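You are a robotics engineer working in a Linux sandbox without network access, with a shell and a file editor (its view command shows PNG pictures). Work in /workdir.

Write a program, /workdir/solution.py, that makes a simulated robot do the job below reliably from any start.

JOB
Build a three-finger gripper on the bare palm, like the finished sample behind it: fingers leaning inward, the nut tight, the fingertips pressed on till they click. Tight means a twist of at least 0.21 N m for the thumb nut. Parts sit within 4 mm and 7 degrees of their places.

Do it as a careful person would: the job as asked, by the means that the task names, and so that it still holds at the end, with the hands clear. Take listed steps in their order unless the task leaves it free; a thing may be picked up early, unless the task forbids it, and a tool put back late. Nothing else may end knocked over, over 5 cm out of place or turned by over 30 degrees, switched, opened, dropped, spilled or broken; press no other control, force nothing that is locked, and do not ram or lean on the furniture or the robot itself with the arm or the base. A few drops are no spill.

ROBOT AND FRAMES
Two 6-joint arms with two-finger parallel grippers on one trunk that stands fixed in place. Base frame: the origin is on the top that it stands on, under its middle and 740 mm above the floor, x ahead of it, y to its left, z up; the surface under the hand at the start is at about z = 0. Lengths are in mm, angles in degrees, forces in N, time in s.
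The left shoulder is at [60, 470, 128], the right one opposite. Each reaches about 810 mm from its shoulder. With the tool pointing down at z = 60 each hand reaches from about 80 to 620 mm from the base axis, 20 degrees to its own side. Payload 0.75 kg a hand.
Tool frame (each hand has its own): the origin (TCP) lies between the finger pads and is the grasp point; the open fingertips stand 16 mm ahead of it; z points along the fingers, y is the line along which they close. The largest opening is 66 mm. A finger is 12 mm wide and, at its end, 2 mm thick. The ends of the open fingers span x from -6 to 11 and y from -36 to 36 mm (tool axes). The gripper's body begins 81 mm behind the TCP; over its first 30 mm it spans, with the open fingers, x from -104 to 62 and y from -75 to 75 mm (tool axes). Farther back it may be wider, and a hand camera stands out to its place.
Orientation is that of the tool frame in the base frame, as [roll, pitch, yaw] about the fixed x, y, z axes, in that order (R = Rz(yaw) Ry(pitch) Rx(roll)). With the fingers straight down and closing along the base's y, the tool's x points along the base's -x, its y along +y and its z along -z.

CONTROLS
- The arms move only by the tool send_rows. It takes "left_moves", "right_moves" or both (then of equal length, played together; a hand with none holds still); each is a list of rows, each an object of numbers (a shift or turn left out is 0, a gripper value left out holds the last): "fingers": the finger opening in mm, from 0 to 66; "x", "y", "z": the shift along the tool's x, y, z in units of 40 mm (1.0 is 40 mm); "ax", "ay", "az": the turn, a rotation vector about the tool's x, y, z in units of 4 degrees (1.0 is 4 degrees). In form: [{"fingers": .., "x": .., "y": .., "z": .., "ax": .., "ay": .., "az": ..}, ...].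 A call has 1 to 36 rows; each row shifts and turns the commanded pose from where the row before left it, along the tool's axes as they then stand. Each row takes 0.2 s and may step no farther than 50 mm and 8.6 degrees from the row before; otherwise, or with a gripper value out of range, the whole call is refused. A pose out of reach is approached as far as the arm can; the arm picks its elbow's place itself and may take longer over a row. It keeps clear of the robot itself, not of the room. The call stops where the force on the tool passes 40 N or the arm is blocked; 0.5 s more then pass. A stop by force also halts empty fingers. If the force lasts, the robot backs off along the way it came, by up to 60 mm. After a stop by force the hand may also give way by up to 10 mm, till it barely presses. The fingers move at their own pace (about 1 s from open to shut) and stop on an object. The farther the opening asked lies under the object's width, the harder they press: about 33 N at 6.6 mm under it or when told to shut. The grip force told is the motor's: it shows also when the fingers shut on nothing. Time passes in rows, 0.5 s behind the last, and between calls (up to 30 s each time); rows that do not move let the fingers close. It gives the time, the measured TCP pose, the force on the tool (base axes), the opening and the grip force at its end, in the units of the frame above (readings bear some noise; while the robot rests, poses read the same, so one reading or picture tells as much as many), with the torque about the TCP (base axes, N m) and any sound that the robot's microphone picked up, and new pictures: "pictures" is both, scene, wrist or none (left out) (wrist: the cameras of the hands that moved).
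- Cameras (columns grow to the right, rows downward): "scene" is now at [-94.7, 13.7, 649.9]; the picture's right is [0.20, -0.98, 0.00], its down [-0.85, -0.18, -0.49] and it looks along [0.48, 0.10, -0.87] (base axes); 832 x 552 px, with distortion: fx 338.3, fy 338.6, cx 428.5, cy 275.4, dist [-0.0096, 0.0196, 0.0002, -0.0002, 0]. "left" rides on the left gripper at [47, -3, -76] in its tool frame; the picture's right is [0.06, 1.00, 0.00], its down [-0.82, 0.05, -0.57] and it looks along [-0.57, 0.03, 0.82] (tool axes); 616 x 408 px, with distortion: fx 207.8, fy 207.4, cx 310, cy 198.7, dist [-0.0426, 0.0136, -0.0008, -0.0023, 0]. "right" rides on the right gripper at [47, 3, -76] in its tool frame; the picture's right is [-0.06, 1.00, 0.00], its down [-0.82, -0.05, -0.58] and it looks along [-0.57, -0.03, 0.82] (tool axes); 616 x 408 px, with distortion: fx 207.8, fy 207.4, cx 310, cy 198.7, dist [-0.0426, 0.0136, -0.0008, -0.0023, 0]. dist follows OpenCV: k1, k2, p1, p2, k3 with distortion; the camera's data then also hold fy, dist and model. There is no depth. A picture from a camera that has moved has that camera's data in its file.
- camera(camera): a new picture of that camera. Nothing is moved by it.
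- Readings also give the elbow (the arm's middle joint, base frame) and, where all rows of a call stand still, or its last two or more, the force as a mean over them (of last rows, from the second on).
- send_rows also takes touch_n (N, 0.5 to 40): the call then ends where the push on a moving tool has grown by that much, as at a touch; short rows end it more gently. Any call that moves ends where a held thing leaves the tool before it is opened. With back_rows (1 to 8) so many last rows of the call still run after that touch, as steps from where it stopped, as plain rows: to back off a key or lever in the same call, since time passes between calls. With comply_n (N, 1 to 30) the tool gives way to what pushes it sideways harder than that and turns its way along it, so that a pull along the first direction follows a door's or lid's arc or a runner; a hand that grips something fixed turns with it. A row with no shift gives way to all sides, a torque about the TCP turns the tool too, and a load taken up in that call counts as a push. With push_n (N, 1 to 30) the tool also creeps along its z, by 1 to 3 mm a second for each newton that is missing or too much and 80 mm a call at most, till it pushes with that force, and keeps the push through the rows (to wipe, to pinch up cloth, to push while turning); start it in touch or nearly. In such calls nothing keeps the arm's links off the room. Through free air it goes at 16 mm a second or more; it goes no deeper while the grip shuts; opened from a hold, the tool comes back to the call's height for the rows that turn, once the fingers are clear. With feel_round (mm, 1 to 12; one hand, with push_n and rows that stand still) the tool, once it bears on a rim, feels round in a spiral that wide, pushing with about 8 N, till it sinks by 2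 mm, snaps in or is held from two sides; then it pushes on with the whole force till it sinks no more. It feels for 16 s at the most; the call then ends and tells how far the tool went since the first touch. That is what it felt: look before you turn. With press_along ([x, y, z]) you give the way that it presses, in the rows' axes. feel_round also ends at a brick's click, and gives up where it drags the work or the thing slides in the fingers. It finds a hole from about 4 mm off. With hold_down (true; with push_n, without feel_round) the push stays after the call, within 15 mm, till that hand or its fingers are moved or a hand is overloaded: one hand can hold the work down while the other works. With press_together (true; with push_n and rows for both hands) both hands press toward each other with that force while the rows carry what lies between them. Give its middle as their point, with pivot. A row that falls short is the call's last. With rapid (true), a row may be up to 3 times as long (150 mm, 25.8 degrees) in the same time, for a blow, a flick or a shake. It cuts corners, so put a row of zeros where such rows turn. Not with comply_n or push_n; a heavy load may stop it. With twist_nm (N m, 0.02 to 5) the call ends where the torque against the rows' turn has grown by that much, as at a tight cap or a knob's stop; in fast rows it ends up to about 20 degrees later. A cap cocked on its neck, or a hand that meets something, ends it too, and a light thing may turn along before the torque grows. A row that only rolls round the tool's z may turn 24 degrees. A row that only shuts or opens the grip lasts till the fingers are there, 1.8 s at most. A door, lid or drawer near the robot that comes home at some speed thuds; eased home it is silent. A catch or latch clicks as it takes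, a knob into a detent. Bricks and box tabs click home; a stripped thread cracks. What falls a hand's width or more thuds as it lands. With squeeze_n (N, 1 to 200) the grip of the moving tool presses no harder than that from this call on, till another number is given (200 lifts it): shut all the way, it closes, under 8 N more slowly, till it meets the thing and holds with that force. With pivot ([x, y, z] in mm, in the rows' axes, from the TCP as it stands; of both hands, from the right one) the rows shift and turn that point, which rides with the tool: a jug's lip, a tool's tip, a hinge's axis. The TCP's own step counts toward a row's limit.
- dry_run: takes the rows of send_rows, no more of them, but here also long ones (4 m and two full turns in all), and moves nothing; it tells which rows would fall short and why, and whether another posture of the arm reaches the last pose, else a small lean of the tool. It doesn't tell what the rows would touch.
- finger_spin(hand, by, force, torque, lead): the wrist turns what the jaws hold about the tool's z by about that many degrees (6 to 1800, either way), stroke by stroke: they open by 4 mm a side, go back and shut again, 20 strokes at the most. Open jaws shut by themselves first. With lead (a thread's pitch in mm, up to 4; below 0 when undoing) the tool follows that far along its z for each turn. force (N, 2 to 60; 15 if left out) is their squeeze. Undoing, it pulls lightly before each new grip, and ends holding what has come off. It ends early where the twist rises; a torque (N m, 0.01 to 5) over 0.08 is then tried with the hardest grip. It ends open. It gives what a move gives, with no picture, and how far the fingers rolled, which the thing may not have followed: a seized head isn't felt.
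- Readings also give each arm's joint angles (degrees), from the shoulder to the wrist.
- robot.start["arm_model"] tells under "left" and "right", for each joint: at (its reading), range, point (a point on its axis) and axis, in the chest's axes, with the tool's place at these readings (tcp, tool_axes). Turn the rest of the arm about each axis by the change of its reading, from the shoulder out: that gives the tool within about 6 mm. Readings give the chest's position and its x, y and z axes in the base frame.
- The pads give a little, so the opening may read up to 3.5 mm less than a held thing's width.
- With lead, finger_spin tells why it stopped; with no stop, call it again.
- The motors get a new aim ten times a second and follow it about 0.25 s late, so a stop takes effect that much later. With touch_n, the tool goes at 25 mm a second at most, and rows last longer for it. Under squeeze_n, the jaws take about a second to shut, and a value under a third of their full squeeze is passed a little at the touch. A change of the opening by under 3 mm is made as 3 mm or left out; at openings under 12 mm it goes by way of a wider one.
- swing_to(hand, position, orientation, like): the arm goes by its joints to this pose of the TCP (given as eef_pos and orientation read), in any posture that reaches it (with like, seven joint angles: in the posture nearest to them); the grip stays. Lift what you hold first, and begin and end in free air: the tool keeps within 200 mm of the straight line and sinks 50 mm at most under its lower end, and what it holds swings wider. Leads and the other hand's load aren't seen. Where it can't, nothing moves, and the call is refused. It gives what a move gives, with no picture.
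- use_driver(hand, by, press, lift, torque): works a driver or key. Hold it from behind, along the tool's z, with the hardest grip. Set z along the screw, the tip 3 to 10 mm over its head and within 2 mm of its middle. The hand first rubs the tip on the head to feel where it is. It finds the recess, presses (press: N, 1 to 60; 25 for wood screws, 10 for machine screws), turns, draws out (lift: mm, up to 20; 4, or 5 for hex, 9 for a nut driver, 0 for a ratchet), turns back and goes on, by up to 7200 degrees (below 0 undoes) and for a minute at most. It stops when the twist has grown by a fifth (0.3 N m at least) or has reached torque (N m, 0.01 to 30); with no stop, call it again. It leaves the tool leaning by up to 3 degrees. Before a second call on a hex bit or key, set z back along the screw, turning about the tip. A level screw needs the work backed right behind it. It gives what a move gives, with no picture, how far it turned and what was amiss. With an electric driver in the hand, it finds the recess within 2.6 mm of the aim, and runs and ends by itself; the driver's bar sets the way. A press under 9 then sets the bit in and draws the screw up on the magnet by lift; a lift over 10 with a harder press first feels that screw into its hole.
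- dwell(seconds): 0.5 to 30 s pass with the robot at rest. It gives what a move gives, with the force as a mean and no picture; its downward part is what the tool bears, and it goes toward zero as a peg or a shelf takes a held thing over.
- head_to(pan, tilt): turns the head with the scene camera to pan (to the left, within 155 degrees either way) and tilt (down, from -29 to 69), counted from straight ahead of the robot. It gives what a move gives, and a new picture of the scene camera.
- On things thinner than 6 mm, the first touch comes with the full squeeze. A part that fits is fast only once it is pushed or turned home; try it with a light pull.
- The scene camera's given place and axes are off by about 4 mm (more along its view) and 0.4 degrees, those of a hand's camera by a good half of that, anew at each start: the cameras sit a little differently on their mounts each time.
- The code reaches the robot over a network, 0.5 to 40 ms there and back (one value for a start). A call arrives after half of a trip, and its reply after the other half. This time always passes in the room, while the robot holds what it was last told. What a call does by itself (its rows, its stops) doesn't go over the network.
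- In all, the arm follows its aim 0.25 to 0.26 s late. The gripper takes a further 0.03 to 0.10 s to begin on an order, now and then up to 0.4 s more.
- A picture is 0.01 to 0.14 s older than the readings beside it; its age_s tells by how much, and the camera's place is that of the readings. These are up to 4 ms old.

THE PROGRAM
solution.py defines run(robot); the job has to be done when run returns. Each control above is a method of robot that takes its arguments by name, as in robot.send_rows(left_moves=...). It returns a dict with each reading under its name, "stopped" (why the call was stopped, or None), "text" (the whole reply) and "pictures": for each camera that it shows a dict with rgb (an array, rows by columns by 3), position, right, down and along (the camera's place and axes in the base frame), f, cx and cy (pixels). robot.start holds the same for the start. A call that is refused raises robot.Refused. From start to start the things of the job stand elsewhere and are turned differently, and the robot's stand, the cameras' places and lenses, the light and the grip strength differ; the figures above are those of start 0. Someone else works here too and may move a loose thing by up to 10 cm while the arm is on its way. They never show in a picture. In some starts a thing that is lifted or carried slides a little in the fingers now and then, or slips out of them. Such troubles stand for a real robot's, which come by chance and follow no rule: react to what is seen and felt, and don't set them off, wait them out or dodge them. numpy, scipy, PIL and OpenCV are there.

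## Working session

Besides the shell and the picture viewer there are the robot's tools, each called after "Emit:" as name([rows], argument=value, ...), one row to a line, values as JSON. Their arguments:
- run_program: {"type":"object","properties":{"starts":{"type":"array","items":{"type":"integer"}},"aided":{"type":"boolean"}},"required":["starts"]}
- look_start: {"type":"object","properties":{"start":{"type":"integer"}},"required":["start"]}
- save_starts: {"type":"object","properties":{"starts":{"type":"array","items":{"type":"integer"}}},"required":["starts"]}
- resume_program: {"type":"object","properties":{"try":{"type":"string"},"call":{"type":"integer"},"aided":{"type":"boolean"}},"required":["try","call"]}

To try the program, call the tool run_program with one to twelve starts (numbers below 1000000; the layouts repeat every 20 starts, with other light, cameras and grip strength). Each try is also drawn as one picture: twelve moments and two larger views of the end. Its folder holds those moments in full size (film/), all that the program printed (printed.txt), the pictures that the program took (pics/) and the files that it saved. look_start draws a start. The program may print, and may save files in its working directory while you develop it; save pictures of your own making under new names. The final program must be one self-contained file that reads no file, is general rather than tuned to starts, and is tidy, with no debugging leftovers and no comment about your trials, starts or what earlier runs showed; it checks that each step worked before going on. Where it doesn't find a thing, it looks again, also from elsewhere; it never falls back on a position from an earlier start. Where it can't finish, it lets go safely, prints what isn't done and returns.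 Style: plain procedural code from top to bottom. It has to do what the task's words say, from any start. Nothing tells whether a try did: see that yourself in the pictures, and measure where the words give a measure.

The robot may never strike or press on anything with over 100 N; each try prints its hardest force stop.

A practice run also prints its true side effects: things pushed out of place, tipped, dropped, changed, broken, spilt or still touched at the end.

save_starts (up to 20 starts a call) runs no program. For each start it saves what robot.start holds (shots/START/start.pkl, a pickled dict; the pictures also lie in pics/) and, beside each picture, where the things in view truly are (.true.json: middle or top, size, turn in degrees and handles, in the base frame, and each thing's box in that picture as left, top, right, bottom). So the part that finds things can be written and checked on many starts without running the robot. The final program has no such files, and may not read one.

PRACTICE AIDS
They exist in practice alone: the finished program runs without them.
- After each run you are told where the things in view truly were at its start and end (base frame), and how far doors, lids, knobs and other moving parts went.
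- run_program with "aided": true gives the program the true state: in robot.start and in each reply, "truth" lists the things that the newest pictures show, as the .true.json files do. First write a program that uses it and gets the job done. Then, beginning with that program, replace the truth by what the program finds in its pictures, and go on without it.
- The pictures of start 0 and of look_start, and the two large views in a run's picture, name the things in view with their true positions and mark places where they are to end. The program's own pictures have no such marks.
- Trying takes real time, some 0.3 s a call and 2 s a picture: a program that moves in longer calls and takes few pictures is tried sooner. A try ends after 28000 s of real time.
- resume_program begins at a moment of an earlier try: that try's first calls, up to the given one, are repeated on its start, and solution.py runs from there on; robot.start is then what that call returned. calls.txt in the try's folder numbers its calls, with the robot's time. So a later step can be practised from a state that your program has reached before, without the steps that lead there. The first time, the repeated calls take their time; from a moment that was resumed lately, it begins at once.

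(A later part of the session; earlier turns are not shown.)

```bash
cd /workdir; cat src/a_base.py src/b_shapes.py src/c_arm.py
```

```text
"""Builds the three-finger gripper on the bare palm: knuckles, clamp plate, nut, fingers, tips.

Lengths are in mm, angles in degrees, forces in N. A pose is a 4 x 4 matrix, in the base frame
unless its name says otherwise. A part's frame has its origin at the middle of its foot, z up and,
once it is mounted, x pointing away from the palm's stud.
"""
import itertools
from types import SimpleNamespace as Record

import cv2
import numpy as np
from numpy.linalg import inv, norm
from scipy.optimize import least_squares, lsq_linear
from scipy.spatial import ConvexHull
from scipy.spatial.transform import Rotation


class Trouble(Exception):
    """A step did not work; the message says what was seen or felt."""


# ---------------------------------------------------------------- poses

UP = np.array([0.0, 0.0, 1.0])


def shift(x=0.0, y=0.0, z=0.0):
    pose = np.eye(4)
    pose[:3, 3] = x, y, z
    return pose


def turn(axis, degrees):
    i, j = {"x": (1, 2), "y": (2, 0), "z": (0, 1)}[axis]
    pose = np.eye(4)
    pose[i, i] = pose[j, j] = np.cos(np.radians(degrees))
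    pose[j, i] = np.sin(np.radians(degrees))
    pose[i, j] = -pose[j, i]
    return pose


def from_step(step):
    """The pose given by a shift and a rotation vector."""
    pose = shift(*step[:3])
    pose[:3, :3] = cv2.Rodrigues(np.radians(np.asarray(step[3:], float)))[0]
    return pose


def to_step(pose):
    return np.r_[pose[:3, 3], Rotation.from_matrix(pose[:3, :3]).as_rotvec(degrees=True)]


def place(pose, points):
    return np.asarray(points, float) @ pose[:3, :3].T + pose[:3, 3]


def angle_between(a, b):
    return np.degrees(np.arccos(np.clip(a @ b / (norm(a) * norm(b)), -1, 1)))


def heading(vector):
    return np.degrees(np.arctan2(vector[1], vector[0]))


# ---------------------------------------------------------------- shapes

def block(x0, x1, half_y, z0, z1):
    corners = ((x0, -half_y), (x1, -half_y), (x1, half_y), (x0, half_y))
    return np.array([[x, y, z] for z in (z0, z1) for x, y in corners], float)


def ring(radius, z, count=24, x=0.0):
    """Edge samples round a level circle. A sample is a point and the piece of edge that it stands for."""
    a = np.linspace(0, 2 * np.pi, count, endpoint=False)
    spokes = radius * np.c_[np.cos(a), np.sin(a), 0 * a]
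    return np.c_[spokes + [x, 0, z], np.cross([0, 0, a[1]], spokes)]


def lathe(*profile, x=0.0):
    """Corners of a convex round body with the profile (radius, z), ..."""
    return np.vstack([ring(radius, z, 20, x)[:, :3] for radius, z in profile])


def line(a, b, spacing=2.5):
    """Edge samples along a straight edge."""
    a, b = np.array(a, float), np.array(b, float)
    count = max(1, int(norm(b - a) / spacing))
    along = (np.arange(count)[:, None] + 1) / (count + 1)
    return np.c_[a + along * (b - a), np.tile((b - a) / count, (count, 1))]


def outline(corners, spacing=2.5):
    return np.vstack([line(a, b, spacing) for a, b in zip(corners, np.roll(corners, -1, axis=0))])


def prism_edges(corners, spacing=2.5):
    low, high = np.split(corners, 2)
    return np.vstack([outline(low, spacing), outline(high, spacing)] + [line(a, b, spacing) for a, b in zip(low, high)])


def place_edges(pose, edges):
    return np.c_[place(pose, edges[:, :3]), edges[:, 3:] @ pose[:3, :3].T]


def planes_of(corners):
    return np.unique(np.round(ConvexHull(corners).equations, 5), axis=0)


def make_shape(solids, edges=(), rounds=(), spacing=5.0, colour=None, sides=(), period=360):
    """A body made of convex solids.

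    Rounds are upright cylinders (radius, z0, z1, x) whose flanks show as edges. Sides are the directions
    that can point down when it has fallen over. Turned by the period about its z, it looks the same.
    """
    planes = [planes_of(solid) for solid in solids]
    skin = list(solids)
    for solid, faces in zip(solids, planes):
        axes = [np.linspace(a, b, int((b - a) / spacing) + 2) for a, b in zip(solid.min(0), solid.max(0))]
        grid = np.stack(np.meshgrid(*axes), -1).reshape(-1, 3)
        depth = (grid @ faces[:, :3].T + faces[:, 3]).max(1)
        skin.append(grid[(depth < 0.01) & (depth > -0.8 * spacing)])
    corners = np.vstack(solids)
    middle = (corners.min(0) + corners.max(0)) / 2
    rests = []
    for down in ((0, 0, -1), *sides):
        rest = turn("y", angle_between(np.array(down), -UP)) @ turn("z", -heading(down))
        rests.append(shift(*-place(rest, middle)[:2], -place(rest, corners)[:, 2].min()) @ rest)
    return Record(solids=solids, planes=planes, edges=np.vstack([np.zeros((0, 6)), *edges]), rounds=rounds,
                  skin=np.vstack(skin), corners=corners, middle=middle, colour=colour, rests=rests, period=period,
                  radius=norm(corners - middle, axis=1).max())


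PALM_TOP = 58.0
STUD_TOP = 96.0
PEG_X = -12.0


def palm_shape():
    half = [(19.2, 8.05), (35.3, 8.05), (35.3, 13.1), (61.7, 13.1)]
    pocket = [[x, -y, PALM_TOP] for x, y in half] + [[x, y, PALM_TOP] for x, y in half[::-1]]
    edges = [ring(69, PALM_TOP, 110), ring(69, PALM_TOP - 11.5, 40)]
    edges += [outline(place(turn("z", a), pocket), 3.2) for a in (0, 120, 240)]
    solids = [lathe((69, 38), (69, PALM_TOP)), lathe((52, 0), (52, 38)), lathe((4, PALM_TOP), (4, STUD_TOP))]
    return make_shape(solids, edges, [(4, PALM_TOP, STUD_TOP - 2, 0)], 7, "grey", period=120)


def knuckle_shape():
    body, toe = block(-12.1, 12.1, 12, 0, 37.8), block(-28.2, -11, 6.9, 0, 11.3)
    toe_edges = prism_edges(toe)
    edges = [prism_edges(body), toe_edges[toe_edges[:, 0] < -13], outline(block(-7.9, 7.9, 6, 0, 37.8)[4:], 2)]
    sides = [(0, 1, 0), (0, -1, 0), (1, 0, 0), (-26.5, 0, 16.1), (0, 0, 1)]
    return make_shape([body, toe], edges, colour="blue", sides=sides)


def finger_shape():
    def ends(z, inset=0.0):
        rise = max(0.0, z - 24.8) / 65.4
        return -12.2 - 6.7 * rise + inset, 12.2 - 17.3 * rise - inset

    def face(y, heights, inset=0.0):
        return [[ends(z, inset)[0], y, z] for z in heights] + [[ends(z, inset)[1], y, z] for z in heights[::-1]]

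    half = 9.0
    tenon, foot = block(-6.7, 6.7, 4.5, 0, 19), block(*ends(18), half, 18, 24.8)
    blade = np.array(face(-half, (24.8, 90.2)) + face(half, (24.8, 90.2)))
    tenon_edges = prism_edges(tenon)
    edges = [tenon_edges[tenon_edges[:, 2] < 17], ring(4, 98, 12, PEG_X)]
    edges += [outline(np.array(face(y, (18, 24.8, 90.2))), 3) for y in (-half, half)]
    edges += [line([x, -half, z], [x, half, z]) for z in (18, 90.2) for x in ends(z)]
    edges += [outline(np.array(face(y, (z, z + 7.45), 2.8)), 4) for y in (-half, half) for z in 25.4 + 10.55 * np.arange(5)]
    sides = [(0, 1, 0), (0, -1, 0), (65.4, 0, 17.3), (-72.2, 0, -6.7)]
    return make_shape([tenon, foot, blade, lathe((4, 90), (4, 98), x=PEG_X)], edges, [(4, 90.2, 97, PEG_X)],
                      colour="orange", sides=sides)


SHAPES = {
    "palm": palm_shape(),
    "knuckle": knuckle_shape(),
    "finger": finger_shape(),
    "plate": make_shape([lathe((29, 0), (29, 5.4)), lathe((11.9, 5), (11.9, 22))],
                        [ring(29, 5.4, 60), ring(11.9, 22, 28), ring(11.9, 5.4, 28), ring(4.6, 22, 16), ring(29, 0, 30)],
                        [(11.9, 5.4, 22, 0)], colour="white", sides=[(0, 0, 1), (16.6, 0, 17.1)], period=0),
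    "nut": make_shape([lathe((14.8, 5), (14.8, 15)), lathe((7.5, 0), (7.5, 6))],
                      [ring(14.8, 15, 40), ring(14.8, 5, 40), ring(4.9, 15, 16), ring(7.5, 0, 20)],
                      [(14.8, 5, 15, 0)], colour="brass", sides=[(0, 0, 1), (1, 0, 0)], period=0),
    "tip": make_shape([lathe((11, 0), (11, 23), (8, 27))], [ring(11, 0, 40), ring(10, 25, 30)], [(11, 0, 23, 0)],
                      colour="black", sides=[(1, 0, 0)], period=0),
    "holder": make_shape([block(-85, 85, 28, 0, 24)], [prism_edges(block(-85, 85, 28, 0, 24), 6)], spacing=8,
                         colour="laden", period=180),
    "stand": make_shape([block(-88, 88, 88, 0, 40)], [prism_edges(block(-88, 88, 88, 0, 40), 8)], spacing=12,
                        colour="wood", period=0),
    "sample": make_shape([lathe((54, 40), (54, 78)), lathe((71, 78), (71, 100), (52, 228))], spacing=10),
    "base": make_shape([lathe((118, 0), (118, 20)), lathe((72, 0), (72, 160)), block(-290, 0, 62, 0, 70)], spacing=20),
    "mast": make_shape([lathe((55, 0), (55, 48)), block(-42, 42, 38, 48, 108),
                        place(shift(z=90) @ turn("y", -24), block(-24, 24, 22, 0, 520))], spacing=12),
}

# One jaw, with y counted outward from its gripping face; its mirror image; and the rest of the hand.
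JAW = np.array([[x, y, z] for z, xs, ys in ((16.5, (-1.6, 8.2), (0, 2.2)), (-14, (-12.5, 14.5), (1.5, 15)),
                                            (-44, (-25, 28), (4, 27)), (-81, (-24, 26), (6, 27)))
                for x in xs for y in ys], float)
JAW_EDGES = np.vstack([line((8.2, 0, 16), (-1.6, 0, 16), 1.5), line((-2.5, 0.25, 13.5), (-19, 4.8, -32), 2),
                       line((8.5, 2.8, 14.5), (13.7, 13.8, -11.3), 2)])
JAWS = {side: make_shape([JAW * [1, side, 1]], [JAW_EDGES * [1, side, 1, 1, side, 1]], spacing=8) for side in (1, -1)}
HAND = make_shape([block(-30, 30, 78, -125, -81), block(-106, 0, 26, -135, -81), block(20, 64, 12, -95, -64),
                   block(-35, 35, 35, -225, -110)], spacing=15)


# ---------------------------------------------------------------- arms

# Width of the band in which a joint's friction holds it against its motor, shoulder to wrist.
STICKY = np.array([0.3, 2.0, 0.7, 0.1, 0.3, 0.4])
DOWN = turn("y", 180)


def make_arm(robot, side):
    start = robot.start
    model = start["arm_model"][side]
    points = np.array(model["point"], float)
    shoulder, elbow, wrist = points[1], points[3], points[5]
    arm = Record(robot=robot, side=side, bias=np.zeros(6), slack=np.zeros(6), held=None, grip=None, grasp=None, clicked=False,
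                 shoulder=np.array(start["chest position"]) + shoulder @ np.array(start["chest axes"]),
                 lengths=(norm(elbow - shoulder), norm(wrist - elbow), norm(model["tcp"] - wrist)))
    take_readings(arm, start)
    arm.aim = arm.read
    real = [0, 1, 3, 4, 5, 6]
    zero = (arm.q - np.array(model["at"])[real]) * [0, 1, 1, 0, 1, 0]
    arm.low, arm.high = np.array(model["range"], float)[real].T + zero
    arm.low[[2, 4]] = 12, 12
    arm.mount = arm.nominal_mount = inv(arm.read) @ camera_pose(start["pictures"][side])
    return arm


def links(arm, q):
    """Elbow, wrist and tool pose at the joint angles q."""
    elbow = shift(*arm.shoulder) @ turn("z", q[0]) @ turn("y", q[1]) @ shift(z=arm.lengths[0])
    wrist = elbow @ turn("y", q[2]) @ shift(z=arm.lengths[1])
    tool = wrist @ turn("z", q[3]) @ turn("y", q[4]) @ turn("z", q[5]) @ shift(z=arm.lengths[2])
    return elbow[:3, 3], wrist[:3, 3], tool


def joints(arm, tool):
    """Joint angles, elbow up, for a tool pose; the elbow is straight where that is too far off."""
    upper, fore, hand = arm.lengths
    reach = tool[:3, 3] - hand * tool[:3, 2] - arm.shoulder
    bend = np.arccos(np.clip((reach @ reach - upper ** 2 - fore ** 2) / (2 * upper * fore), -1, 1))
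    lean = np.arctan2(norm(reach[:2]), reach[2]) - np.arctan2(fore * np.sin(bend), upper + fore * np.cos(bend))
    rest = (turn("z", heading(reach)) @ turn("y", np.degrees(lean + bend))).T @ tool
    pitch = np.arccos(np.clip(rest[2, 2], -1, 1))
    return np.r_[heading(reach), np.degrees([lean, bend]), heading(rest[:2, 2]), np.degrees(pitch),
                 heading((-rest[2, 0], rest[2, 1]))]


def room_in_joints(arm, tool):
    """How far the nearest joint is from its end at that tool pose."""
    q = joints(arm, tool)
    return min((q - arm.low).min(), (arm.high - q).min())


def tool_pose(arm):
    """Where the tool truly is: the readings, corrected by the joints' calibration."""
    return links(arm, arm.q + arm.bias)[2]


def take_readings(arm, reply):
    arm.read = shift(*reply[arm.side + "_eef_pos"])
    arm.read[:3, :3] = Rotation.from_euler("xyz", reply[arm.side + "_orientation"], degrees=True).as_matrix()
    arm.q = joints(arm, arm.read)
    arm.opening = reply[arm.side + "_opening"]
    arm.force = np.array(reply[arm.side + "_contact_force"])
    arm.clicked = arm.clicked or any(sound in str(reply.get("heard")) for sound in ("snap", "click"))
    return reply


def forget_aim(arm):
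    """After a call that steered the arm itself, the command is known only to be near the tool."""
    arm.aim, arm.slack = arm.read, np.zeros(6)


def send(arm, aims, **options):
    """Commands the tool through these poses, one a row."""
    for first in range(0, len(aims), 36):
        rows, before, aimed = [], arm.q, joints(arm, arm.aim)
        for aim in aims[first:first + 36]:
            step = to_step(inv(arm.aim) @ aim) / [40, 40, 40, 4, 4, 4]
            rows.append(dict(zip(("x", "y", "z", "ax", "ay", "az"), step.tolist())))
            arm.aim = aim
        reply = take_readings(arm, arm.robot.send_rows(**{arm.side + "_moves": rows}, **options))
        if reply["stopped"] or "out of reach" in reply["text"]:
            forget_aim(arm)
            raise Trouble(f"the {arm.side} arm stopped short: {reply['stopped'] or 'out of reach'}")
        arm.slack = np.clip(arm.slack + joints(arm, arm.aim) - aimed - (arm.q - before), -STICKY / 2, STICKY / 2)
    return reply


def move_joints(arm, goals, pace=30.0):
    """Moves through these true joint angles, taking up the friction where a joint turns back."""
    aimed, q, slack, aims = joints(arm, arm.aim), arm.q + arm.bias, arm.slack, []
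    for goal in goals:
        change = goal - q
        wanted = slack + (np.sign(change) * STICKY / 2 - slack) * np.clip(abs(change) / (0.05 + 0.06 * STICKY), 0, 1) ** 2
        aimed = aimed + wanted - slack
        path = [links(arm, aimed + change * t)[2] for t in np.linspace(0, 1, 9)]
        steps = abs(np.array([to_step(inv(a) @ b) for a, b in zip(path, path[1:])]))
        count = int(8 * max(norm(steps[:, :3], axis=1).max() / pace, norm(steps[:, 3:], axis=1).max() / 5.5)) + 1
        aims += [links(arm, aimed + change * (i + 1) / count)[2] for i in range(count)]
        aimed, q, slack = aimed + change, goal, wanted
    return send(arm, aims)


def move_straight(arm, goal, pace=15.0):
    now = tool_pose(arm)
    step = to_step(inv(now) @ goal)
    count = int(norm(step[:3]) / 25) + 1
    return move_joints(arm, [joints(arm, now @ from_step(step * (i + 1) / count)) for i in range(count)], pace)


def joint_rates(arm, point):
    """How a point of the tool (given in its frame) shifts and the tool turns, per degree of each joint."""
    now, rates = tool_pose(arm), []
    for step in 0.01 * np.eye(6):
        then = links(arm, arm.q + arm.bias + step)[2]
        rates.append(np.r_[place(then, point) - place(now, point), to_step(then @ inv(now))[3:]] * 100)
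    return np.array(rates).T


def miss_of(arm, goal, point):
    now = tool_pose(arm)
    return np.r_[place(goal, point) - place(now, point), to_step(goal @ inv(now))[3:]]


def nudge(arm, goal, point):
    """A small move toward the goal, as exact as can be for the point's level place.

    A joint that turns back stops at an uncertain angle, so it does that only where the others can't make up for it.
    """
    weights = np.array([4, 4, 1.2, 2, 2, 2.5])
    rates, miss = joint_rates(arm, point) * weights[:, None], miss_of(arm, goal, point) * weights
    best = None
    for back in itertools.product((False, True), repeat=3):
        free = np.r_[back, True, True, True]
        low, high = np.where(free | (arm.slack < 0), -np.inf, 0), np.where(free | (arm.slack >= 0), np.inf, 0)
        solution = lsq_linear(rates, miss, (low, high), "bvls")
        cost = 2 * solution.cost + np.dot(back, (3, 14, 10))
        if best is None or cost < best.cost:
            best = Record(cost=cost, change=solution.x)
    return move_joints(arm, [arm.q + arm.bias + best.change], 8)


def settle(arm, goal, point=(0, 0, 0), across=1.0, along=2.0, tries=5):
    """Brings the tool to the goal, its point to within the given level and upright distances."""
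    if norm(miss_of(arm, goal, point)) > 14:
        move_straight(arm, goal)
    for _ in range(tries):
        miss = miss_of(arm, goal, point)
        if norm(miss[:2]) < across and abs(miss[2]) < along and norm(miss[3:]) < 1.5 + across / 2:
            break
        nudge(arm, goal, point)


def set_jaws(arm, opening, **options):
    return take_readings(arm, arm.robot.send_rows(**{arm.side + "_moves": [{"fingers": float(opening)}]}, **options))


def camera_pose(picture):
    pose = shift(*picture["position"])
    pose[:3, :3] = Rotation.from_matrix(np.c_[picture["right"], picture["down"], picture["along"]]).as_matrix()
    return pose
```

```bash
cd /workdir; cat src/d_vision.py src/e_search.py src/f_paths.py
```

```text
# ---------------------------------------------------------------- pictures

MAT_COLOUR = np.array([72, 100, 77], np.float32)


def ramp(values, zero, one):
    return np.clip((values - zero) / (one - zero), 0, 1)


def make_view(picture, pose, hand=()):
    """A picture, its camera's pose, the bodies of the hand in front of it, and maps of its colours and edges."""
    rgb = picture["rgb"].astype(np.float32)
    smooth = cv2.GaussianBlur(rgb, (0, 0), 0.8)
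    few = smooth[::4, ::4].reshape(-1, 3)
    few = few[(few[:, 1] > 1.17 * few[:, 0]) & (few[:, 1] > 1.08 * few[:, 2]) & (few[:, 1] > 35)]
    mat = np.median(few, axis=0) if len(few) > 200 else MAT_COLOUR
    r, g, b = cv2.split(smooth * (MAT_COLOUR / mat))
    blue, warm = ramp((b - g) / (g + 15), 0.12, 0.3), ramp((r - b) / (r + 15), 0.25, 0.45)
    red = ramp((r - g) / (r + 5), 0.26, 0.4)
    green = ramp((2 * g - r - b) / (2 * g + 10), 0.09, 0.18) * (1 - blue) * (1 - warm)
    grey = 1 - np.minimum(1, green + blue + warm)
    colours = dict(green=green, blue=blue, orange=warm * red, brass=warm * (1 - red), grey=grey,
                   black=grey * ramp(g, 90, 70), white=grey * ramp(g, 75, 100), laden=grey * ramp(g, 130, 100) + warm * red,
                   wood=ramp((r - b) / (r + 15), 0.15, 0.25) * (1 - red))
    gx, gy = cv2.Sobel(smooth, -1, 1, 0, scale=1 / 8), cv2.Sobel(smooth, -1, 0, 1, scale=1 / 8)
    xx, yy, xy = (gx * gx).sum(2), (gy * gy).sum(2), (gx * gy).sum(2)
    grain = float(np.sqrt(np.median((xx + yy)[::4, ::4])))
    floor = xx + yy + (2 + 1.5 * grain) ** 2
    ways = cv2.GaussianBlur(np.dstack([(xx - yy) / floor, 2 * xy / floor]), (0, 0), 0.8)
    return Record(rgb=rgb, pose=pose, back=inv(pose), hand=list(hand), colours=colours, ways=ways, grain=grain,
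                  size=np.array(rgb.shape[1::-1]), focal=np.array([picture["f"], picture["fy"]]),
                  centre=np.array([picture["cx"], picture["cy"]]), dist=np.array(picture["dist"], float))


def project(view, points):
    local = place(view.back, points)
    x, y = (local[..., :2] / np.maximum(local[..., 2:], 5)).T
    k1, k2, p1, p2, _ = view.dist
    r = np.minimum(x * x + y * y, 3)
    gain = 1 + r * (k1 + r * k2) + np.clip(2 * (p1 * y + p2 * x), -0.02, 0.02)
    bent = [x * gain + p2 * r, y * gain + p1 * r]
    return np.array(bent).T * view.focal + view.centre


def at_height(view, pixel, z):
    """The point at height z that shows in that pixel."""
    lens = np.array([[view.focal[0], 0, view.centre[0]], [0, view.focal[1], view.centre[1]], [0, 0, 1]])
    ray = view.pose[:3, :3] @ np.append(cv2.undistortPoints(np.array([[pixel]], float), lens, view.dist), 1)
    return view.pose[:3, 3] + ray * (z - view.pose[2, 3]) / min(ray[2], -0.01)


def silhouette(view, bodies, grow=0):
    """A mask of where these bodies, each a shape and its pose, would show."""
    mask = np.zeros(view.size[::-1], np.uint8)
    for shape, pose in bodies:
        for solid in shape.solids:
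            corners = place(pose, solid)
            depth = place(view.back, corners)[:, 2] - 8
            if depth.max() > 0:
                if depth.min() < 0:
                    front, behind = corners[depth > 0], corners[depth <= 0]
                    share = depth[depth > 0, None] / (depth[depth > 0, None] - depth[depth <= 0])
                    cuts = front[:, None] + share[..., None] * (behind - front[:, None])
                    corners = np.vstack([front, *cuts])
                hull = cv2.convexHull(np.round(project(view, corners) * 16).astype(np.int32))
                cv2.fillConvexPoly(mask, hull, 255, cv2.LINE_AA, 4)
    mask = (mask > 215).astype(np.uint8)
    return cv2.dilate(mask, np.ones((2 * grow + 1,) * 2, np.uint8)) if grow else mask


def hidden(points, eye, shape, pose, swell):
    """Which points the shape, swollen by that much, hides from the eye."""
    points, eye = place(inv(pose), points), place(inv(pose), eye)
    covered = np.zeros(len(points), bool)
    rays, to_middle = points - eye, shape.middle - eye
    near = norm(np.cross(rays, to_middle), axis=1) < (shape.radius + swell) * norm(rays, axis=1)
    for faces in shape.planes if near.any() else ():
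        a, b = points[near] @ faces[:, :3].T + faces[:, 3] - swell, faces[:, :3] @ eye + faces[:, 3] - swell
        t = a / np.where(a == b, 1e-9, a - b)
        enters, leaves = np.where((a > 0) & (b <= 0), t, 0).max(1), np.where((a <= 0) & (b > 0), t, 1).min(1)
        covered[near] |= (enters < leaves) & ~((a > 0) & (b > 0)).any(1)
    return covered


def visible_edges(view, bodies, others):
    """The edge samples of these bodies that the camera can see."""
    eye, edges = view.pose[:3, 3], []
    for shape, pose in bodies:
        local = [shape.edges]
        for radius, z0, z1, x in shape.rounds:
            towards = place(inv(pose), eye)[:2] - [x, 0]
            spread = np.degrees(np.arccos(min(1, radius / norm(towards))))
            for side in (-spread, spread):
                local.append(place_edges(shift(x) @ turn("z", heading(towards) + side),
                                         line((radius, 0, z0), (radius, 0, z1), 1.5)))
        edges.append(place_edges(pose, np.vstack(local)))
    edges = np.vstack(edges)
    pixels = project(view, edges[:, :3])
    edges = edges[((pixels > 4) & (pixels < view.size - 5)).all(1) & (place(view.back, edges[:, :3])[:, 2] > 15)]
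    for group, swell in ((bodies, -0.25), (others, 0.4), (view.hand, 0.7)):
        for shape, pose in group:
            edges = edges[~hidden(edges[:, :3], eye, shape, pose, swell)]
    return edges


def edge_pixels(view, edges):
    """Pixel, normal and weight of each edge sample."""
    pixels = project(view, edges[:, :3])
    along = (project(view, edges[:, :3] + 0.01 * edges[:, 3:]) - pixels) * 100
    length = norm(along, axis=1) + 1e-9
    return pixels, along[:, ::-1] * [-1, 1] / length[:, None], np.minimum(length / 3, 1)


def nearest_steps(view, pixels, normals, reach):
    """How far along each normal the likeliest step in colour lies, and how clear it is (0 to 1)."""
    offsets = np.arange(-reach - 1, reach + 1.01, 0.25)
    profile = 0
    for aside in (-1, 0, 1):
        spots = (pixels + aside * normals[:, ::-1] * [1, -1])[:, None] + offsets[:, None] * normals[:, None]
        profile = profile + cv2.remap(view.rgb, spots.astype(np.float32), None, cv2.INTER_CUBIC, None, cv2.BORDER_REPLICATE)
    steps, offsets = norm(profile[:, 6:] - profile[:, :-6], axis=2) / 3, offsets[3:-3]
    peaks = np.pad((steps[:, 1:-1] > steps[:, :-2]) & (steps[:, 1:-1] >= steps[:, 2:]), ((0, 0), (1, 1)))
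    merit = peaks * np.minimum(steps, 40) * np.exp(-(offsets / reach) ** 2)
    best = np.clip(merit.argmax(1), 1, len(offsets) - 2)
    before, top, after = (steps[np.arange(len(best)), best + i] for i in (-1, 0, 1))
    fine = np.clip(0.5 * (before - after) / (before - 2 * top + after - 1e-9), -1, 1)
    return offsets[best] + 0.25 * fine, ramp(top, 3 + 1.5 * view.grain, 8 + 3 * view.grain) * (merit.max(1) > 0)


def pixel_rates(view, points, frame):
    """How the points' pixels move with each of the six small steps in the frame."""
    pixels = project(view, points)
    slides = np.stack([(project(view, points + 0.01 * axis) - pixels) * 100 for axis in frame[:3, :3].T], -1)
    return np.dstack([slides, np.radians(np.cross(place(inv(frame), points)[:, None], slides))])


def moved(bodies, change):
    return [(shape, change @ pose) for shape, pose in bodies]


def fit_edges(view, bodies, others, frame, doubt, start=np.zeros(6), reaches=(3, 2, 1.5, 1.5)):
    """Moves the bodies as one till their edges lie on the picture's.

    The doubt says how far they may be off, as six steps in the frame. Returns the change of pose, the share
    and the amount of visible edge that agrees, and how firmly the picture holds each step.
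    """
    step, firmness, share, amount = np.array(start, float), np.zeros((6, 6)), 0.0, 0.0
    prior = np.diag(1 / np.square(doubt))
    for reach in reaches:
        change = frame @ from_step(step) @ inv(frame)
        edges = visible_edges(view, moved(bodies, change), others)
        if len(edges) < 8:
            return Record(change=change, share=0.0, amount=0.0, firmness=firmness)
        pixels, normals, weights = edge_pixels(view, edges)
        offsets, clear = nearest_steps(view, pixels, normals, reach)
        rates = np.einsum("ni,nij->nj", normals, pixel_rates(view, edges[:, :3], frame @ shift(*step[:3])))
        more = np.zeros(6)
        for width in (reach / 2, reach / 4, max(0.35, reach / 6)):
            trust = 2 * weights * clear / (1 + ((offsets - rates @ more) / width) ** 2)
            firmness = rates.T @ (rates * trust[:, None])
            more = np.linalg.solve(firmness + prior, rates.T @ (trust * offsets) - prior @ step)
        step += more
        amount = weights @ (clear * (abs(offsets - rates @ more) < 0.7))
        share = amount / weights.sum()
    return Record(change=frame @ from_step(step) @ inv(frame), share=share, amount=amount, firmness=firmness)


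def evidence(view, colour, others):
    """For each pixel: whether it has the colour (1 to -1, 0 where something else explains it), and its edge's way."""
    has = 2 * view.colours[colour] - 1
    alike = [(shape, pose) for shape, pose in others if shape.colour == colour or colour in ("grey", "black", "white")]
    has[silhouette(view, alike, 1) > 0] *= 0.0
    has[(silhouette(view, others) > 0) & (has < 0)] *= 0.5
    layers = np.dstack([has, view.ways])
    layers[silhouette(view, view.hand, 1) > 0] = 0
    return cv2.copyMakeBorder(layers, 64, 64, 64, 64, cv2.BORDER_CONSTANT)


def best_shift(view, layers, bodies, others, reach):
    """Slides the bodies' look over the picture. Returns the best shift and its scores for colour and edges."""
    mask = silhouette(view, bodies)
    x, y, width, height = cv2.boundingRect(cv2.dilate(mask, None))
    edges = visible_edges(view, bodies, others)
    if width < 4 or height < 4 or len(edges) < 8:
        return Record(shift=np.zeros(2), score=-1.0, area=0.0, length=0.0, colour=0.0, edge=0.0)
    pixels, normals, weights = edge_pixels(view, edges)
    look = np.zeros((height, width, 3), np.float32)
    look[..., 0] = mask[y:y + height, x:x + width]
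    area, length = look[..., 0].sum(), weights.sum()
    columns, rows = np.clip(np.round(pixels).astype(int) - [x, y], 0, [width - 1, height - 1]).T
    way = np.c_[normals[:, 0] ** 2 - normals[:, 1] ** 2, 2 * normals[:, 0] * normals[:, 1]]
    np.add.at(look[..., 1:], (rows, columns), way * weights[:, None] * area / length)
    patch = layers[y + 64 - reach:y + 64 + height + reach, x + 64 - reach:x + 64 + width + reach]
    _, _, _, (dx, dy) = cv2.minMaxLoc(cv2.matchTemplate(patch, look, cv2.TM_CCORR))
    sums = (patch[dy:dy + height, dx:dx + width] * look).sum((0, 1))
    return Record(shift=np.array([dx, dy]) - reach, area=area, length=length, colour=sums[0],
                  edge=sums[1:].sum() * length / area)


def best_fit(view, guesses, others, doubt, reach, axes=np.eye(4), keep=3):
    """Of several guesses, each a list of bodies, the one that best explains the picture once it is fitted.

    The doubt counts along the given axes, about the first body's middle; reach is in pixels.
    """
    shape = guesses[0][0][0]
    layers = evidence(view, shape.colour, others)
    matches = [best_shift(view, layers, bodies, others, reach) for bodies in guesses]
    area, length = max(m.area for m in matches) + 1, max(m.length for m in matches) + 1

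    def merit(match):
        return match.colour / area + (match.edge - 0.2 * match.length) / length

    fits = []
    for match, bodies in sorted(zip(matches, guesses), key=lambda pair: -merit(pair[0]))[:keep]:
        frame = axes.copy()
        frame[:3, 3] = place(bodies[0][1], shape.middle)
        seen = visible_edges(view, bodies, others)
        rates = pixel_rates(view, seen[:, :3].mean(0, keepdims=True) if len(seen) else frame[None, :3, 3], frame)[0]
        gain = rates.T * np.square(doubt)[:, None]
        fit = fit_edges(view, bodies, others, frame, doubt, gain @ np.linalg.solve(rates @ gain + np.eye(2), match.shift),
                        (5, 3, 2, 1.5, 1.5) if area > 5000 else (3, 2, 1.5, 1.5))
        fit.pose = fit.change @ bodies[0][1]
        match = best_shift(view, layers, moved(bodies, fit.change), others, 0)
        fit.merit = merit(match) + (fit.amount - 0.4 * match.length) / length
        fit.merit += 0.12 * (fit.pose[2, 2] > 0.9)
        fit.frame = frame
        fits.append(fit)
    fit = max(fits, key=lambda fit: fit.merit)
    inside = silhouette(view, [(shape, fit.pose)]) > 0
    around = (silhouette(view, [(shape, fit.pose)], 4) > 0) & (silhouette(view, [(shape, fit.pose)], 1) == 0)
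    has = layers[64:-64, 64:-64, 0]
    fit.cover = np.maximum(has[inside], 0).sum() / (abs(has[inside]).sum() + 0.1 * inside.sum() + 1)
    fit.spill = np.maximum(has[around], 0).sum() / (around.sum() + 1)
    return fit


# ---------------------------------------------------------------- finding things

WANTED = {"stand": 1, "palm": 1, "plate": 1, "knuckle": 3, "nut": 1, "holder": 1, "finger": 3, "tip": 3}
# Half the thickness of each kind's blob, and the share of its outline that its colour fills from afar.
GIRTH = {"stand": 35, "palm": 62, "plate": 26, "knuckle": 13, "nut": 13, "holder": 24, "finger": 10, "tip": 9}
FILL = {"stand": 0.35, "palm": 0.8, "plate": 0.85, "knuckle": 0.72, "nut": 0.72, "holder": 0.75, "finger": 0.7, "tip": 0.5}
SLOTS = [shift(x, 0, 6) for x in (-55, 0, 55)]


def make_thing(kind, pose, on=None):
    """A thing in the cell; it is on the table, or on the thing that carries it."""
    return Record(kind=kind, shape=SHAPES[kind], pose=pose, on=on)


def bodies_of(things):
    return [(thing.shape, thing.pose) for thing in things]


def without(things, some):
    return [thing for thing in things if not any(thing is other for other in some)]


def middle_of(thing):
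    return place(thing.pose, thing.shape.middle)


def poses_behind(view, pixel, kind):
    """The ways in which a thing of that kind could rest on the table so that its middle shows in the pixel."""
    shape, poses = SHAPES[kind], []
    for rest in shape.rests[kind == "finger":]:
        spot = at_height(view, pixel, place(rest, shape.middle)[2])
        upright = abs(rest[2, 2]) > 0.99
        yaws = np.arange(0, shape.period or 1, 10 if shape.radius > 60 else 20) if upright else np.arange(0, 360, 20)
        poses += [shift(*spot[:2]) @ turn("z", yaw) @ rest for yaw in yaws]
    return poses


def span(view, pose, length):
    """How many pixels a length takes up at the place of that pose."""
    return length * view.focal[0] / max(40, place(view.back, pose[:3, 3])[2])


def seeds(view, kind, things):
    """Pixels in the middle of unexplained blobs on the mat that are about as thick as that kind, best first."""
    shape = SHAPES[kind]
    mat = cv2.morphologyEx((view.colours["green"] > 0.5).astype(np.uint8), cv2.MORPH_OPEN, np.ones((9, 9), np.uint8))
    if not mat.any():
        return []
    table = cv2.fillConvexPoly(np.zeros_like(mat), cv2.convexHull(cv2.findNonZero(mat)), 1)
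    blobs = (view.colours[shape.colour] > 0.5) * table * (1 - silhouette(view, bodies_of(things) + view.hand, 1))
    blobs = cv2.morphologyEx(blobs, cv2.MORPH_CLOSE, np.ones((3, 3), np.uint8))
    depth = cv2.GaussianBlur(cv2.distanceTransform(blobs, cv2.DIST_L2, 5), (0, 0), 1)
    _, labels, stats, _ = cv2.connectedComponentsWithStats(blobs)
    ranked = []
    for row, column in np.argwhere((depth > 1.2) & (depth == cv2.dilate(depth, np.ones((7, 7), np.uint8)))):
        pixel = np.array([column, row], float)
        spot = at_height(view, pixel, shape.middle[2])
        thickness = depth[row, column] / span(view, shift(*spot), GIRTH[kind])
        if 0.3 < thickness < 1.8 and norm(spot[:2]) < 800:
            expected = silhouette(view, [(shape, shift(*spot[:2]))]).sum() + 1
            ranked.append((abs(np.log(thickness)) + abs(np.log(stats[labels[row, column], 4] / expected)), pixel))
    return [pixel for oddness, pixel in sorted(ranked, key=lambda pair: pair[0]) if oddness < 4]


def search(view, kind, things, count):
    """Up to that many things of a kind that show on the table, besides the things already known."""
    shape, found, tried = SHAPES[kind], [], np.zeros(view.size[::-1], np.uint8)
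    for pixel in seeds(view, kind, things)[:4 * count + 6]:
        if tried[int(pixel[1]), int(pixel[0])] or sum(thing.belief > 1.65 for thing in found) >= count:
            continue
        known, poses = things + found, poses_behind(view, pixel, kind)
        reach = min(50, 4 + int(span(view, poses[0], shape.radius / 2)))
        fit = best_fit(view, [[(shape, pose)] for pose in poses], bodies_of(known), (15, 15, 0.5, 0.3, 0.3, 12), reach, keep=5)
        belief = min(1, fit.cover / FILL[kind]) - fit.spill + fit.share
        if fit.cover > 0.6 * FILL[kind] and fit.spill < 0.4 and belief > 1.2:
            found.append(make_thing(kind, fit.pose))
            found[-1].belief = belief
            tried |= silhouette(view, bodies_of(found[-1:]), 1)
    return sorted(found, key=lambda thing: -thing.belief)[:count]


def fingers_in(view, holder, things):
    """The fingers that stand in the holder's slots. A slot is judged by the part of a finger that no other hides."""
    shape, others = SHAPES["finger"], bodies_of(things)
    rows = [[(shape, holder.pose @ slot @ turn("z", way)) for slot in SLOTS] for way in (0, 180)]
    fit = best_fit(view, rows, others, (2, 2, 1, 0.3, 0.3, 2), 3)
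    row = moved(min(rows, key=lambda row: angle_between(row[0][1][:3, 0], fit.pose[:3, 0])), fit.change)
    found = []
    for number, body in enumerate(row):
        own = silhouette(view, [body]) > silhouette(view, row[:number] + row[number + 1:] + view.hand, 1)
        own &= silhouette(view, bodies_of([holder])) == 0 if (own > silhouette(view, bodies_of([holder]))).sum() > 30 else True
        own = own if own.sum() > 15 else silhouette(view, [body]) > 0
        if own.any() and view.colours["orange"][own].mean() > 0.4:
            found.append(make_thing("finger", body[1], holder))
    return found


# ---------------------------------------------------------------- keeping clear

def jaws_at(tool, opening):
    return [(jaw, tool @ shift(y=side * opening / 2)) for side, jaw in JAWS.items()]


def cloud_of(bodies):
    return np.vstack([place(pose, shape.skin) for shape, pose in bodies])


def gap(bodies, cloud):
    """The least distance from these bodies to the points, as far as it is under 40 mm."""
    least = 40.0
    for shape, pose in bodies:
        near = place(inv(pose), cloud[norm(cloud - place(pose, shape.middle), axis=1) < shape.radius + least])
        for faces in shape.planes if len(near) else ():
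            least = min(least, (near @ faces[:, :3].T + faces[:, 3]).max(1).min())
    return least


def lowest(bodies):
    return min(place(pose, shape.corners)[:, 2].min() for shape, pose in bodies)


def clearance(arm, q, opening, cloud, load=()):
    """How near the arm comes to the table or the points. The load is bodies in the tool's frame."""
    elbow, wrist, tool = links(arm, q)
    bodies = [(HAND, tool)] + jaws_at(tool, opening) + moved(load, tool)
    forearm = wrist - elbow
    high = cloud[cloud[:, 2] > min(elbow[2], wrist[2]) - 90]
    along = np.clip((high - elbow) @ forearm / (forearm @ forearm), 0, 1)
    beside = norm(high - elbow - along[:, None] * forearm, axis=1).min(initial=100) - 42
    return min(gap(bodies, cloud), lowest(bodies), beside)


def obstacles(cell, arm, but=()):
    """Points on everything that this arm could run into."""
    other = cell.arms["left" if arm.side == "right" else "right"]
    things = without(cell.things, [arm.held, other.held, *but])
    return cloud_of(bodies_of(things) + [(HAND, tool_pose(other))] + jaws_at(tool_pose(other), other.opening))


def travel(cell, arm, goal):
    """Takes the tool to the goal by the lowest way that is clear."""
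    cloud = obstacles(cell, arm)
    load = [(arm.held.shape, arm.grip)] if arm.held else []
    start, end = arm.q + arm.bias, joints(arm, goal)

    def raised(q, degrees):
        return q + [0, -degrees, 0, 0, np.clip(degrees, 0, max(0, arm.high[4] - 6 - q[4])) * (abs(q[3]) < 30), 0]

    def drawn_in(q):
        return np.r_[q[0], -5, 95, 0, 85, q[5]]

    def worst(way):
        least = 40.0
        for a, b in zip([start] + way, way):
            length = norm((b - a) * [8, 9, 6, 4, 4, 2])
            for t in np.linspace(0, 1, int(length / 18) + 2):
                q = a + t * (b - a)
                allowed = min(room_at_start + 2.5 * norm(q - start), room_at_end + 2.5 * norm(q - end), 25)
                least = min(least, clearance(arm, q, arm.opening, cloud, load) - allowed)
                if least < -25:
                    return least
        return least

    room_at_start, room_at_end = (clearance(arm, q, arm.opening, cloud, load) - 3 for q in (start, end))
    ways = [[end]] + [[raised(start, up), raised(end, up), end] for up in (4, 8, 13, 19, 26)]
    ways += [[raised(start, up), drawn_in(start), drawn_in(end), raised(end, up), end] for up in (5, 15)]
    scores = []
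    for way in ways:
        scores.append(worst(way))
        if scores[-1] >= 0:
            break
    if max(scores) < -15:
        raise Trouble(f"the {arm.side} arm has no clear way")
    return move_joints(arm, ways[int(np.argmax(scores))])


def park(cell, arm):
    """Takes the arm out of the scene camera's view of the table and out of the other arm's way."""
    goal = shift(300, arm.shoulder[1], 280) @ DOWN
    if norm(miss_of(arm, goal, np.zeros(3))) > 40:
        travel(cell, arm, goal)
```

```bash
cd /workdir; cat src/g_look.py src/h_grasps.py
```

```text
# ---------------------------------------------------------------- looking

def scene_view(cell, pan=0, tilt=64):
    picture = cell.robot.head_to(pan=pan, tilt=tilt)["pictures"]["scene"]
    hands = [body for arm in cell.arms.values() for body in [(HAND, tool_pose(arm))] + jaws_at(tool_pose(arm), arm.opening)]
    return make_view(picture, cell.scene_error @ camera_pose(picture), hands)


def wrist_view(arm):
    reply = take_readings(arm, arm.robot.send_rows(**{arm.side + "_moves": [{}]}, pictures="wrist"))
    tool = tool_pose(arm)
    return make_view(reply["pictures"][arm.side], tool @ arm.mount, jaws_at(tool, arm.opening))


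def of_kind(cell, kind):
    return [thing for thing in cell.things if thing.kind == kind]


def with_load(cell, thing):
    """The thing and all that it carries."""
    return [thing] + [part for other in cell.things if other.on is thing for part in with_load(cell, other)]


def mounted(cell, kind):
    return [thing for thing in with_load(cell, cell.palm) if thing.kind == kind]


def loose(cell, kind):
    return without(of_kind(cell, kind), mounted(cell, kind))


def shift_all(cell, thing, change):
    for part in with_load(cell, thing):
        part.pose = change @ part.pose


def all_but(cell, things):
    """The bodies on the table besides these."""
    return bodies_of(without(cell.things, things + [arm.held for arm in cell.arms.values()]))


def track(cell, view, thing, doubt, reach, yaws=(0,)):
    """Fits a thing and its load near where they were last seen. The reach is in mm."""
    group = with_load(cell, thing)
    pivot = shift(*middle_of(thing))
    guesses = [moved(bodies_of(group), pivot @ turn("z", yaw) @ inv(pivot)) for yaw in yaws]
    pixels = int(min(64, 2 + span(view, pivot, reach)))
    fit = best_fit(view, guesses, all_but(cell, group), doubt, pixels, keep=2)
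    fit.change = fit.pose @ inv(thing.pose)
    return fit


def survey(cell):
    """Finds from the scene camera what has moved or is not yet known."""
    for arm in cell.arms.values():
        park(cell, arm)
    for pan, tilt in ((0, 64), (35, 60), (-35, 60)):
        view = scene_view(cell, pan, tilt)
        if pan == 0:
            review(cell, view)
        for kind, count in WANTED.items():
            for holder in of_kind(cell, "holder") if kind == "finger" and len(of_kind(cell, kind)) < count else ():
                others = without(cell.things, with_load(cell, holder)[1:])
                cell.things = others + fingers_in(view, holder, others)[:count - sum(thing.kind == kind for thing in others)]
            if len(of_kind(cell, kind)) < count:
                found = search(view, kind, cell.things, count - len(of_kind(cell, kind)))
                cell.things += found + [make_thing("sample", stand.pose, stand) for stand in found if kind == "stand"]
        if all(len(of_kind(cell, kind)) == count for kind, count in WANTED.items()):
            break
    if not of_kind(cell, "palm"):
        raise Trouble("the palm is not in sight")
    cell.palm = of_kind(cell, "palm")[0]


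def review(cell, view):
    """Follows the palm, and forgets the loose things that no longer show where they were."""
    for palm in of_kind(cell, "palm"):
        fit = track(cell, view, palm, (20, 20, 0.5, 0.3, 0.3, 8), 120, range(-50, 51, 10))
        if fit.share > 0.4 and (norm((fit.pose - palm.pose)[:2, 3]) > 6 or abs(to_step(fit.change)[5]) > 6):
            shift_all(cell, palm, fit.change)
    for thing in without(cell.things, [arm.held for arm in cell.arms.values()]):
        if thing.on is None and thing.kind in WANTED and thing.kind not in ("palm", "stand"):
            fit = track(cell, view, thing, (5, 5, 0.5, 0.3, 0.3, 3), 12)
            if fit.cover < 0.75 * FILL[thing.kind] or fit.share < 0.35:
                cell.things = without(cell.things, with_load(cell, thing))


# ---------------------------------------------------------------- calibration

def calibrate_mount(arm, view):
    """How the camera sits on the hand, from where the jaws show; and the share of their edges that agrees."""
    tool = view.pose @ inv(arm.mount)
    jaws = [(Record(**{**vars(jaw), "planes": []}), pose) for jaw, pose in view.hand]
    bare = Record(**{**vars(view), "hand": []})
    fit = fit_edges(bare, jaws, [], view.pose, (2, 2, 2, 0.25, 0.25, 0.25), reaches=(9, 6, 4, 3, 2, 1.5, 1.5))
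    return inv(tool) @ inv(fit.change) @ view.pose, fit.share


def viewpoint(cell, arm, outward, sideways, roll):
    """A pose from which the hand's camera sees the whole palm, leaning and rolled about as asked, or None."""
    top = place(cell.palm.pose, (0, 0, PALM_TOP))
    cloud = obstacles(cell, arm)
    for lean in range(outward, 61, 8):
        for distance in (105, 140):
            pose = (shift(*top) @ turn("z", heading(top - arm.shoulder)) @ turn("y", -lean) @ turn("x", sideways)
                    @ turn("z", roll) @ DOWN @ shift(-25, 0, -distance))
            if room_in_joints(arm, pose) > 12 and clearance(arm, joints(arm, pose), 66, cloud) > 35:
                return pose
    return None


def solve_biases(cell, sights, seen_from_scene):
    """Sets the joints' offsets and the palm's pose that agree best with all its sights. Returns the worst misfit."""
    def misfits(values):
        palm = seen_from_scene @ shift(*values[12:14]) @ turn("z", values[14])
        biases = dict(zip(cell.arms, (values[:6], values[6:12])))
        each = [to_step(inv(palm) @ links(arm, q + biases[arm.side])[2] @ arm.mount @ seen) for arm, q, seen in sights]
        return np.r_[(np.array(each) / [0.7, 0.7, 0.7, 0.25, 0.25, 0.25]).ravel(), values[:12] / 2.5, values[12:] / [7, 7, 3]]

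    solution = least_squares(misfits, np.zeros(15))
    for arm, bias in zip(cell.arms.values(), (solution.x[:6], solution.x[6:12])):
        arm.bias = bias
    cell.palm.pose = seen_from_scene @ shift(*solution.x[12:14]) @ turn("z", solution.x[14])
    return abs(solution.fun[:-15]).max()


def calibrate(cell):
    """The joints' readings are some degrees off. Each hand looks at the palm from several sides to learn by how much."""
    seen_from_scene, sights = cell.palm.pose, []
    for arm in cell.arms.values():
        mounts = []
        set_jaws(arm, 66)
        for outward, sideways, roll in ((10, 0, 0), (-10, 0, -90), (40, 20, 0), (40, -20, 30), (0, 0, 110)):
            goal = viewpoint(cell, arm, outward, sideways, roll)
            if goal is None:
                continue
            travel(cell, arm, goal)
            view = wrist_view(arm)
            mount, share = calibrate_mount(arm, view)
            if share > 0.6:
                mounts.append(to_step(inv(arm.nominal_mount) @ mount))
                arm.mount = arm.nominal_mount @ from_step(np.median(mounts, axis=0))
            fit = track(cell, view, cell.palm, (20, 20, 20, 4, 4, 6), 50, (-5, 0, 5))
            if fit.share < 0.55:
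                raise Trouble("the palm is not where it was seen")
            sights.append((arm, arm.q, view.back @ fit.pose))
            if solve_biases(cell, sights, seen_from_scene) > 12:
                raise Trouble("the sights of the palm disagree")
        park(cell, arm)
    error = shift(*(cell.palm.pose - seen_from_scene)[:3, 3])
    cell.scene_error = error @ cell.scene_error
    for thing in cell.things:
        if thing.kind not in ("palm", "mast", "base"):
            thing.pose = error @ thing.pose


# ---------------------------------------------------------------- choosing grasps

# Where the jaws can take each part: a frame in the part whose y is the closing line, the part's width there,
# and how far the jaws' ends may reach past that line, best first.
GRIPS = {
    "knuckle": [(shift(z=28), 24.0, (8.5, 6)), (shift(z=28) @ turn("z", 90), 24.2, (8.5, 6))],
    "finger": [(shift(-6, 0, 56), 18.0, (8.5, 5)), (shift(-5, 0, 50) @ turn("y", -10.3) @ turn("z", 90), 20.0, (8.5, 5))],
    "plate": [(shift(z=15.5), 23.8, (6.5,))],
    "nut": [(shift(z=10.5), 29.6, (7,))],
    "tip": [(shift(z=14), 22.0, (8.5, 6))],
}
STAND_OFF = 55


def grasps_of(kind):
    """The ways to hold a part: each with the tool's pose in the part's frame."""
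    shape, grasps = SHAPES[kind], []
    for number, (frame, width, depths) in enumerate(GRIPS[kind]):
        for depth, pitch, roll in itertools.product(depths, range(-165, 181, 15) if shape.period else range(0, 181, 15), (0, 180)):
            centred = kind == "nut" and pitch == 0
            pose = frame @ turn("y", pitch) @ DOWN @ turn("z", roll) @ shift(0 if centred else -3.3, 0, depth - 16.5)
            if gap([(HAND, pose)] + jaws_at(pose, width + 8), shape.skin) > 1:
                grasps.append(Record(pose=pose, width=width, pitch=pitch, cost=(depths[0] - depth) / 2 + number * (kind == "finger")))
    return grasps


GRASPS = {kind: grasps_of(kind) for kind in GRIPS}


def alike(kind, pose):
    """The poses in which the part would look and lie the same."""
    return [pose @ turn("z", yaw) for yaw in range(0, 360, SHAPES[kind].period or 15)]


def strain(arm, grasp, pose, rise):
    """How awkward it is for the arm to hold a part at that pose and to lift it; infinite where it can't."""
    tool = pose @ grasp.pose
    if tool[2, 2] > -0.45 or abs(tool[2, 1]) > 0.3:
        return np.inf
    room = min(room_in_joints(arm, each) for each in (tool, shift(z=rise) @ tool, tool @ shift(z=-STAND_OFF)))
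    if room < 6:
        return np.inf
    q = joints(arm, tool)
    return (angle_between(tool[:3, 2], -UP) / 28) ** 2 + (max(0, 32 - room) / 14) ** 2 + abs(q[3]) / 90 + abs(q[5]) / 150


def elbow_room(arm, grasp, pose, rise, cloud):
    tool = pose @ grasp.pose
    stops = (tool, tool @ shift(z=-25), tool @ shift(z=-STAND_OFF), shift(z=rise) @ tool)
    return min(clearance(arm, joints(arm, each), grasp.width + 14, cloud) for each in stops)


def best_hold(arm, grasp, poses, rise, cloud):
    """Of several poses of a part, the best for this grasp, and its cost."""
    best = Record(cost=np.inf, pose=None)
    for cost, pose in sorted(((strain(arm, grasp, pose, rise), pose) for pose in poses), key=lambda pair: pair[0]):
        if cost >= best.cost:
            break
        room = elbow_room(arm, grasp, pose, rise, cloud)
        cost += max(0, 8 - room) / 4
        if room > 1.5 and cost < best.cost:
            best = Record(cost=cost, pose=pose)
    return best


def holds(cell, thing, poses, rise):
    """For each arm and grasp that can hold the thing in one of these poses: the best such pose and its cost."""
    found = {}
    for side, arm in cell.arms.items():
        cloud = obstacles(cell, arm, [thing])
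        cloud = cloud[norm(cloud - poses[0][:3, 3], axis=1) < 330]
        for number, grasp in enumerate(GRASPS[thing.kind]):
            hold = best_hold(arm, grasp, poses, rise, cloud)
            if hold.pose is not None:
                found[side, number] = hold
    return found


def best_carry(cell, thing, starts, ends):
    """The cheapest arm and grasp that serve at both ends."""
    carries = [Record(thing=thing, arm=cell.arms[side], grasp=GRASPS[thing.kind][number], start=starts[side, number].pose,
                      end=ends[side, number].pose, seat=None,
                      cost=starts[side, number].cost + 1.5 * ends[side, number].cost + GRASPS[thing.kind][number].cost)
               for side, number in starts if (side, number) in ends]
    return min(carries, key=lambda carry: carry.cost, default=Record(cost=np.inf))


def free_spots(cell, thing):
    """Places on the table between the arms with room round them, best first."""
    cloud = cloud_of(all_but(cell, [thing]))[:, :2]
    spots = []
    for x, y in itertools.product(range(120, 421, 20), range(-200, 201, 20)):
        room = norm(cloud - [x, y], axis=1).min() - thing.shape.radius
        far = max(norm(arm.shoulder[:2] - [x, y]) for arm in cell.arms.values())
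        if room > 25:
            spots.append((far - 4 * min(room, 60), np.array([x, y])))
    chosen = []
    for _, spot in sorted(spots, key=lambda pair: pair[0]):
        if all(norm(spot - other) > 70 for other in chosen):
            chosen.append(spot)
    return chosen[:4]


def plan(cell, things, seats):
    """The best next carry: one of the things to one of the seats, else to a place where it can be taken better."""
    starts = [holds(cell, thing, alike(thing.kind, thing.pose), 35) for thing in things]
    ends = [holds(cell, things[0], alike(seat.kind, seat_pose(seat)), seat.entry + 25) for seat in seats]
    if things[0].kind == "nut":
        ends = [{key: hold for key, hold in end.items() if GRASPS["nut"][key[1]].pitch == 0} for end in ends]
    best = Record(cost=np.inf)
    for (thing, start), (seat, end) in itertools.product(zip(things, starts), zip(seats, ends)):
        carry = best_carry(cell, thing, start, end)
        carry.seat = seat
        best = min(best, carry, key=lambda carry: carry.cost)
    for thing, start in zip(things, starts):
        if best.cost < 12:
            break
        best = min(best, detour(cell, thing, start, ends), key=lambda carry: carry.cost)
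    if best.cost == np.inf:
        raise Trouble(f"no grasp brings the {things[0].kind} to its place")
    return best


def detour(cell, thing, start, ends):
    """The best carry to a place on the table from which the thing can go on, or where it at least lies more upright."""
    best = Record(cost=np.inf)
    for spot, rest in itertools.product(free_spots(cell, thing), thing.shape.rests[thing.kind == "finger":]):
        for yaw in range(0, 360, 45) if thing.shape.period or abs(rest[2, 2]) < 0.99 else [0]:
            between = holds(cell, thing, alike(thing.kind, shift(*spot) @ turn("z", yaw) @ rest), 35)
            carry = best_carry(cell, thing, start, between)
            onward = min(best_carry(cell, thing, between, end).cost for end in ends)
            carry.cost += min(onward, 40 if rest[2, 2] > thing.pose[2, 2] + 0.5 else np.inf) / 2 + 5
            best = min(best, carry, key=lambda carry: carry.cost)
            if best.cost < 12:
                return best
    return best
```

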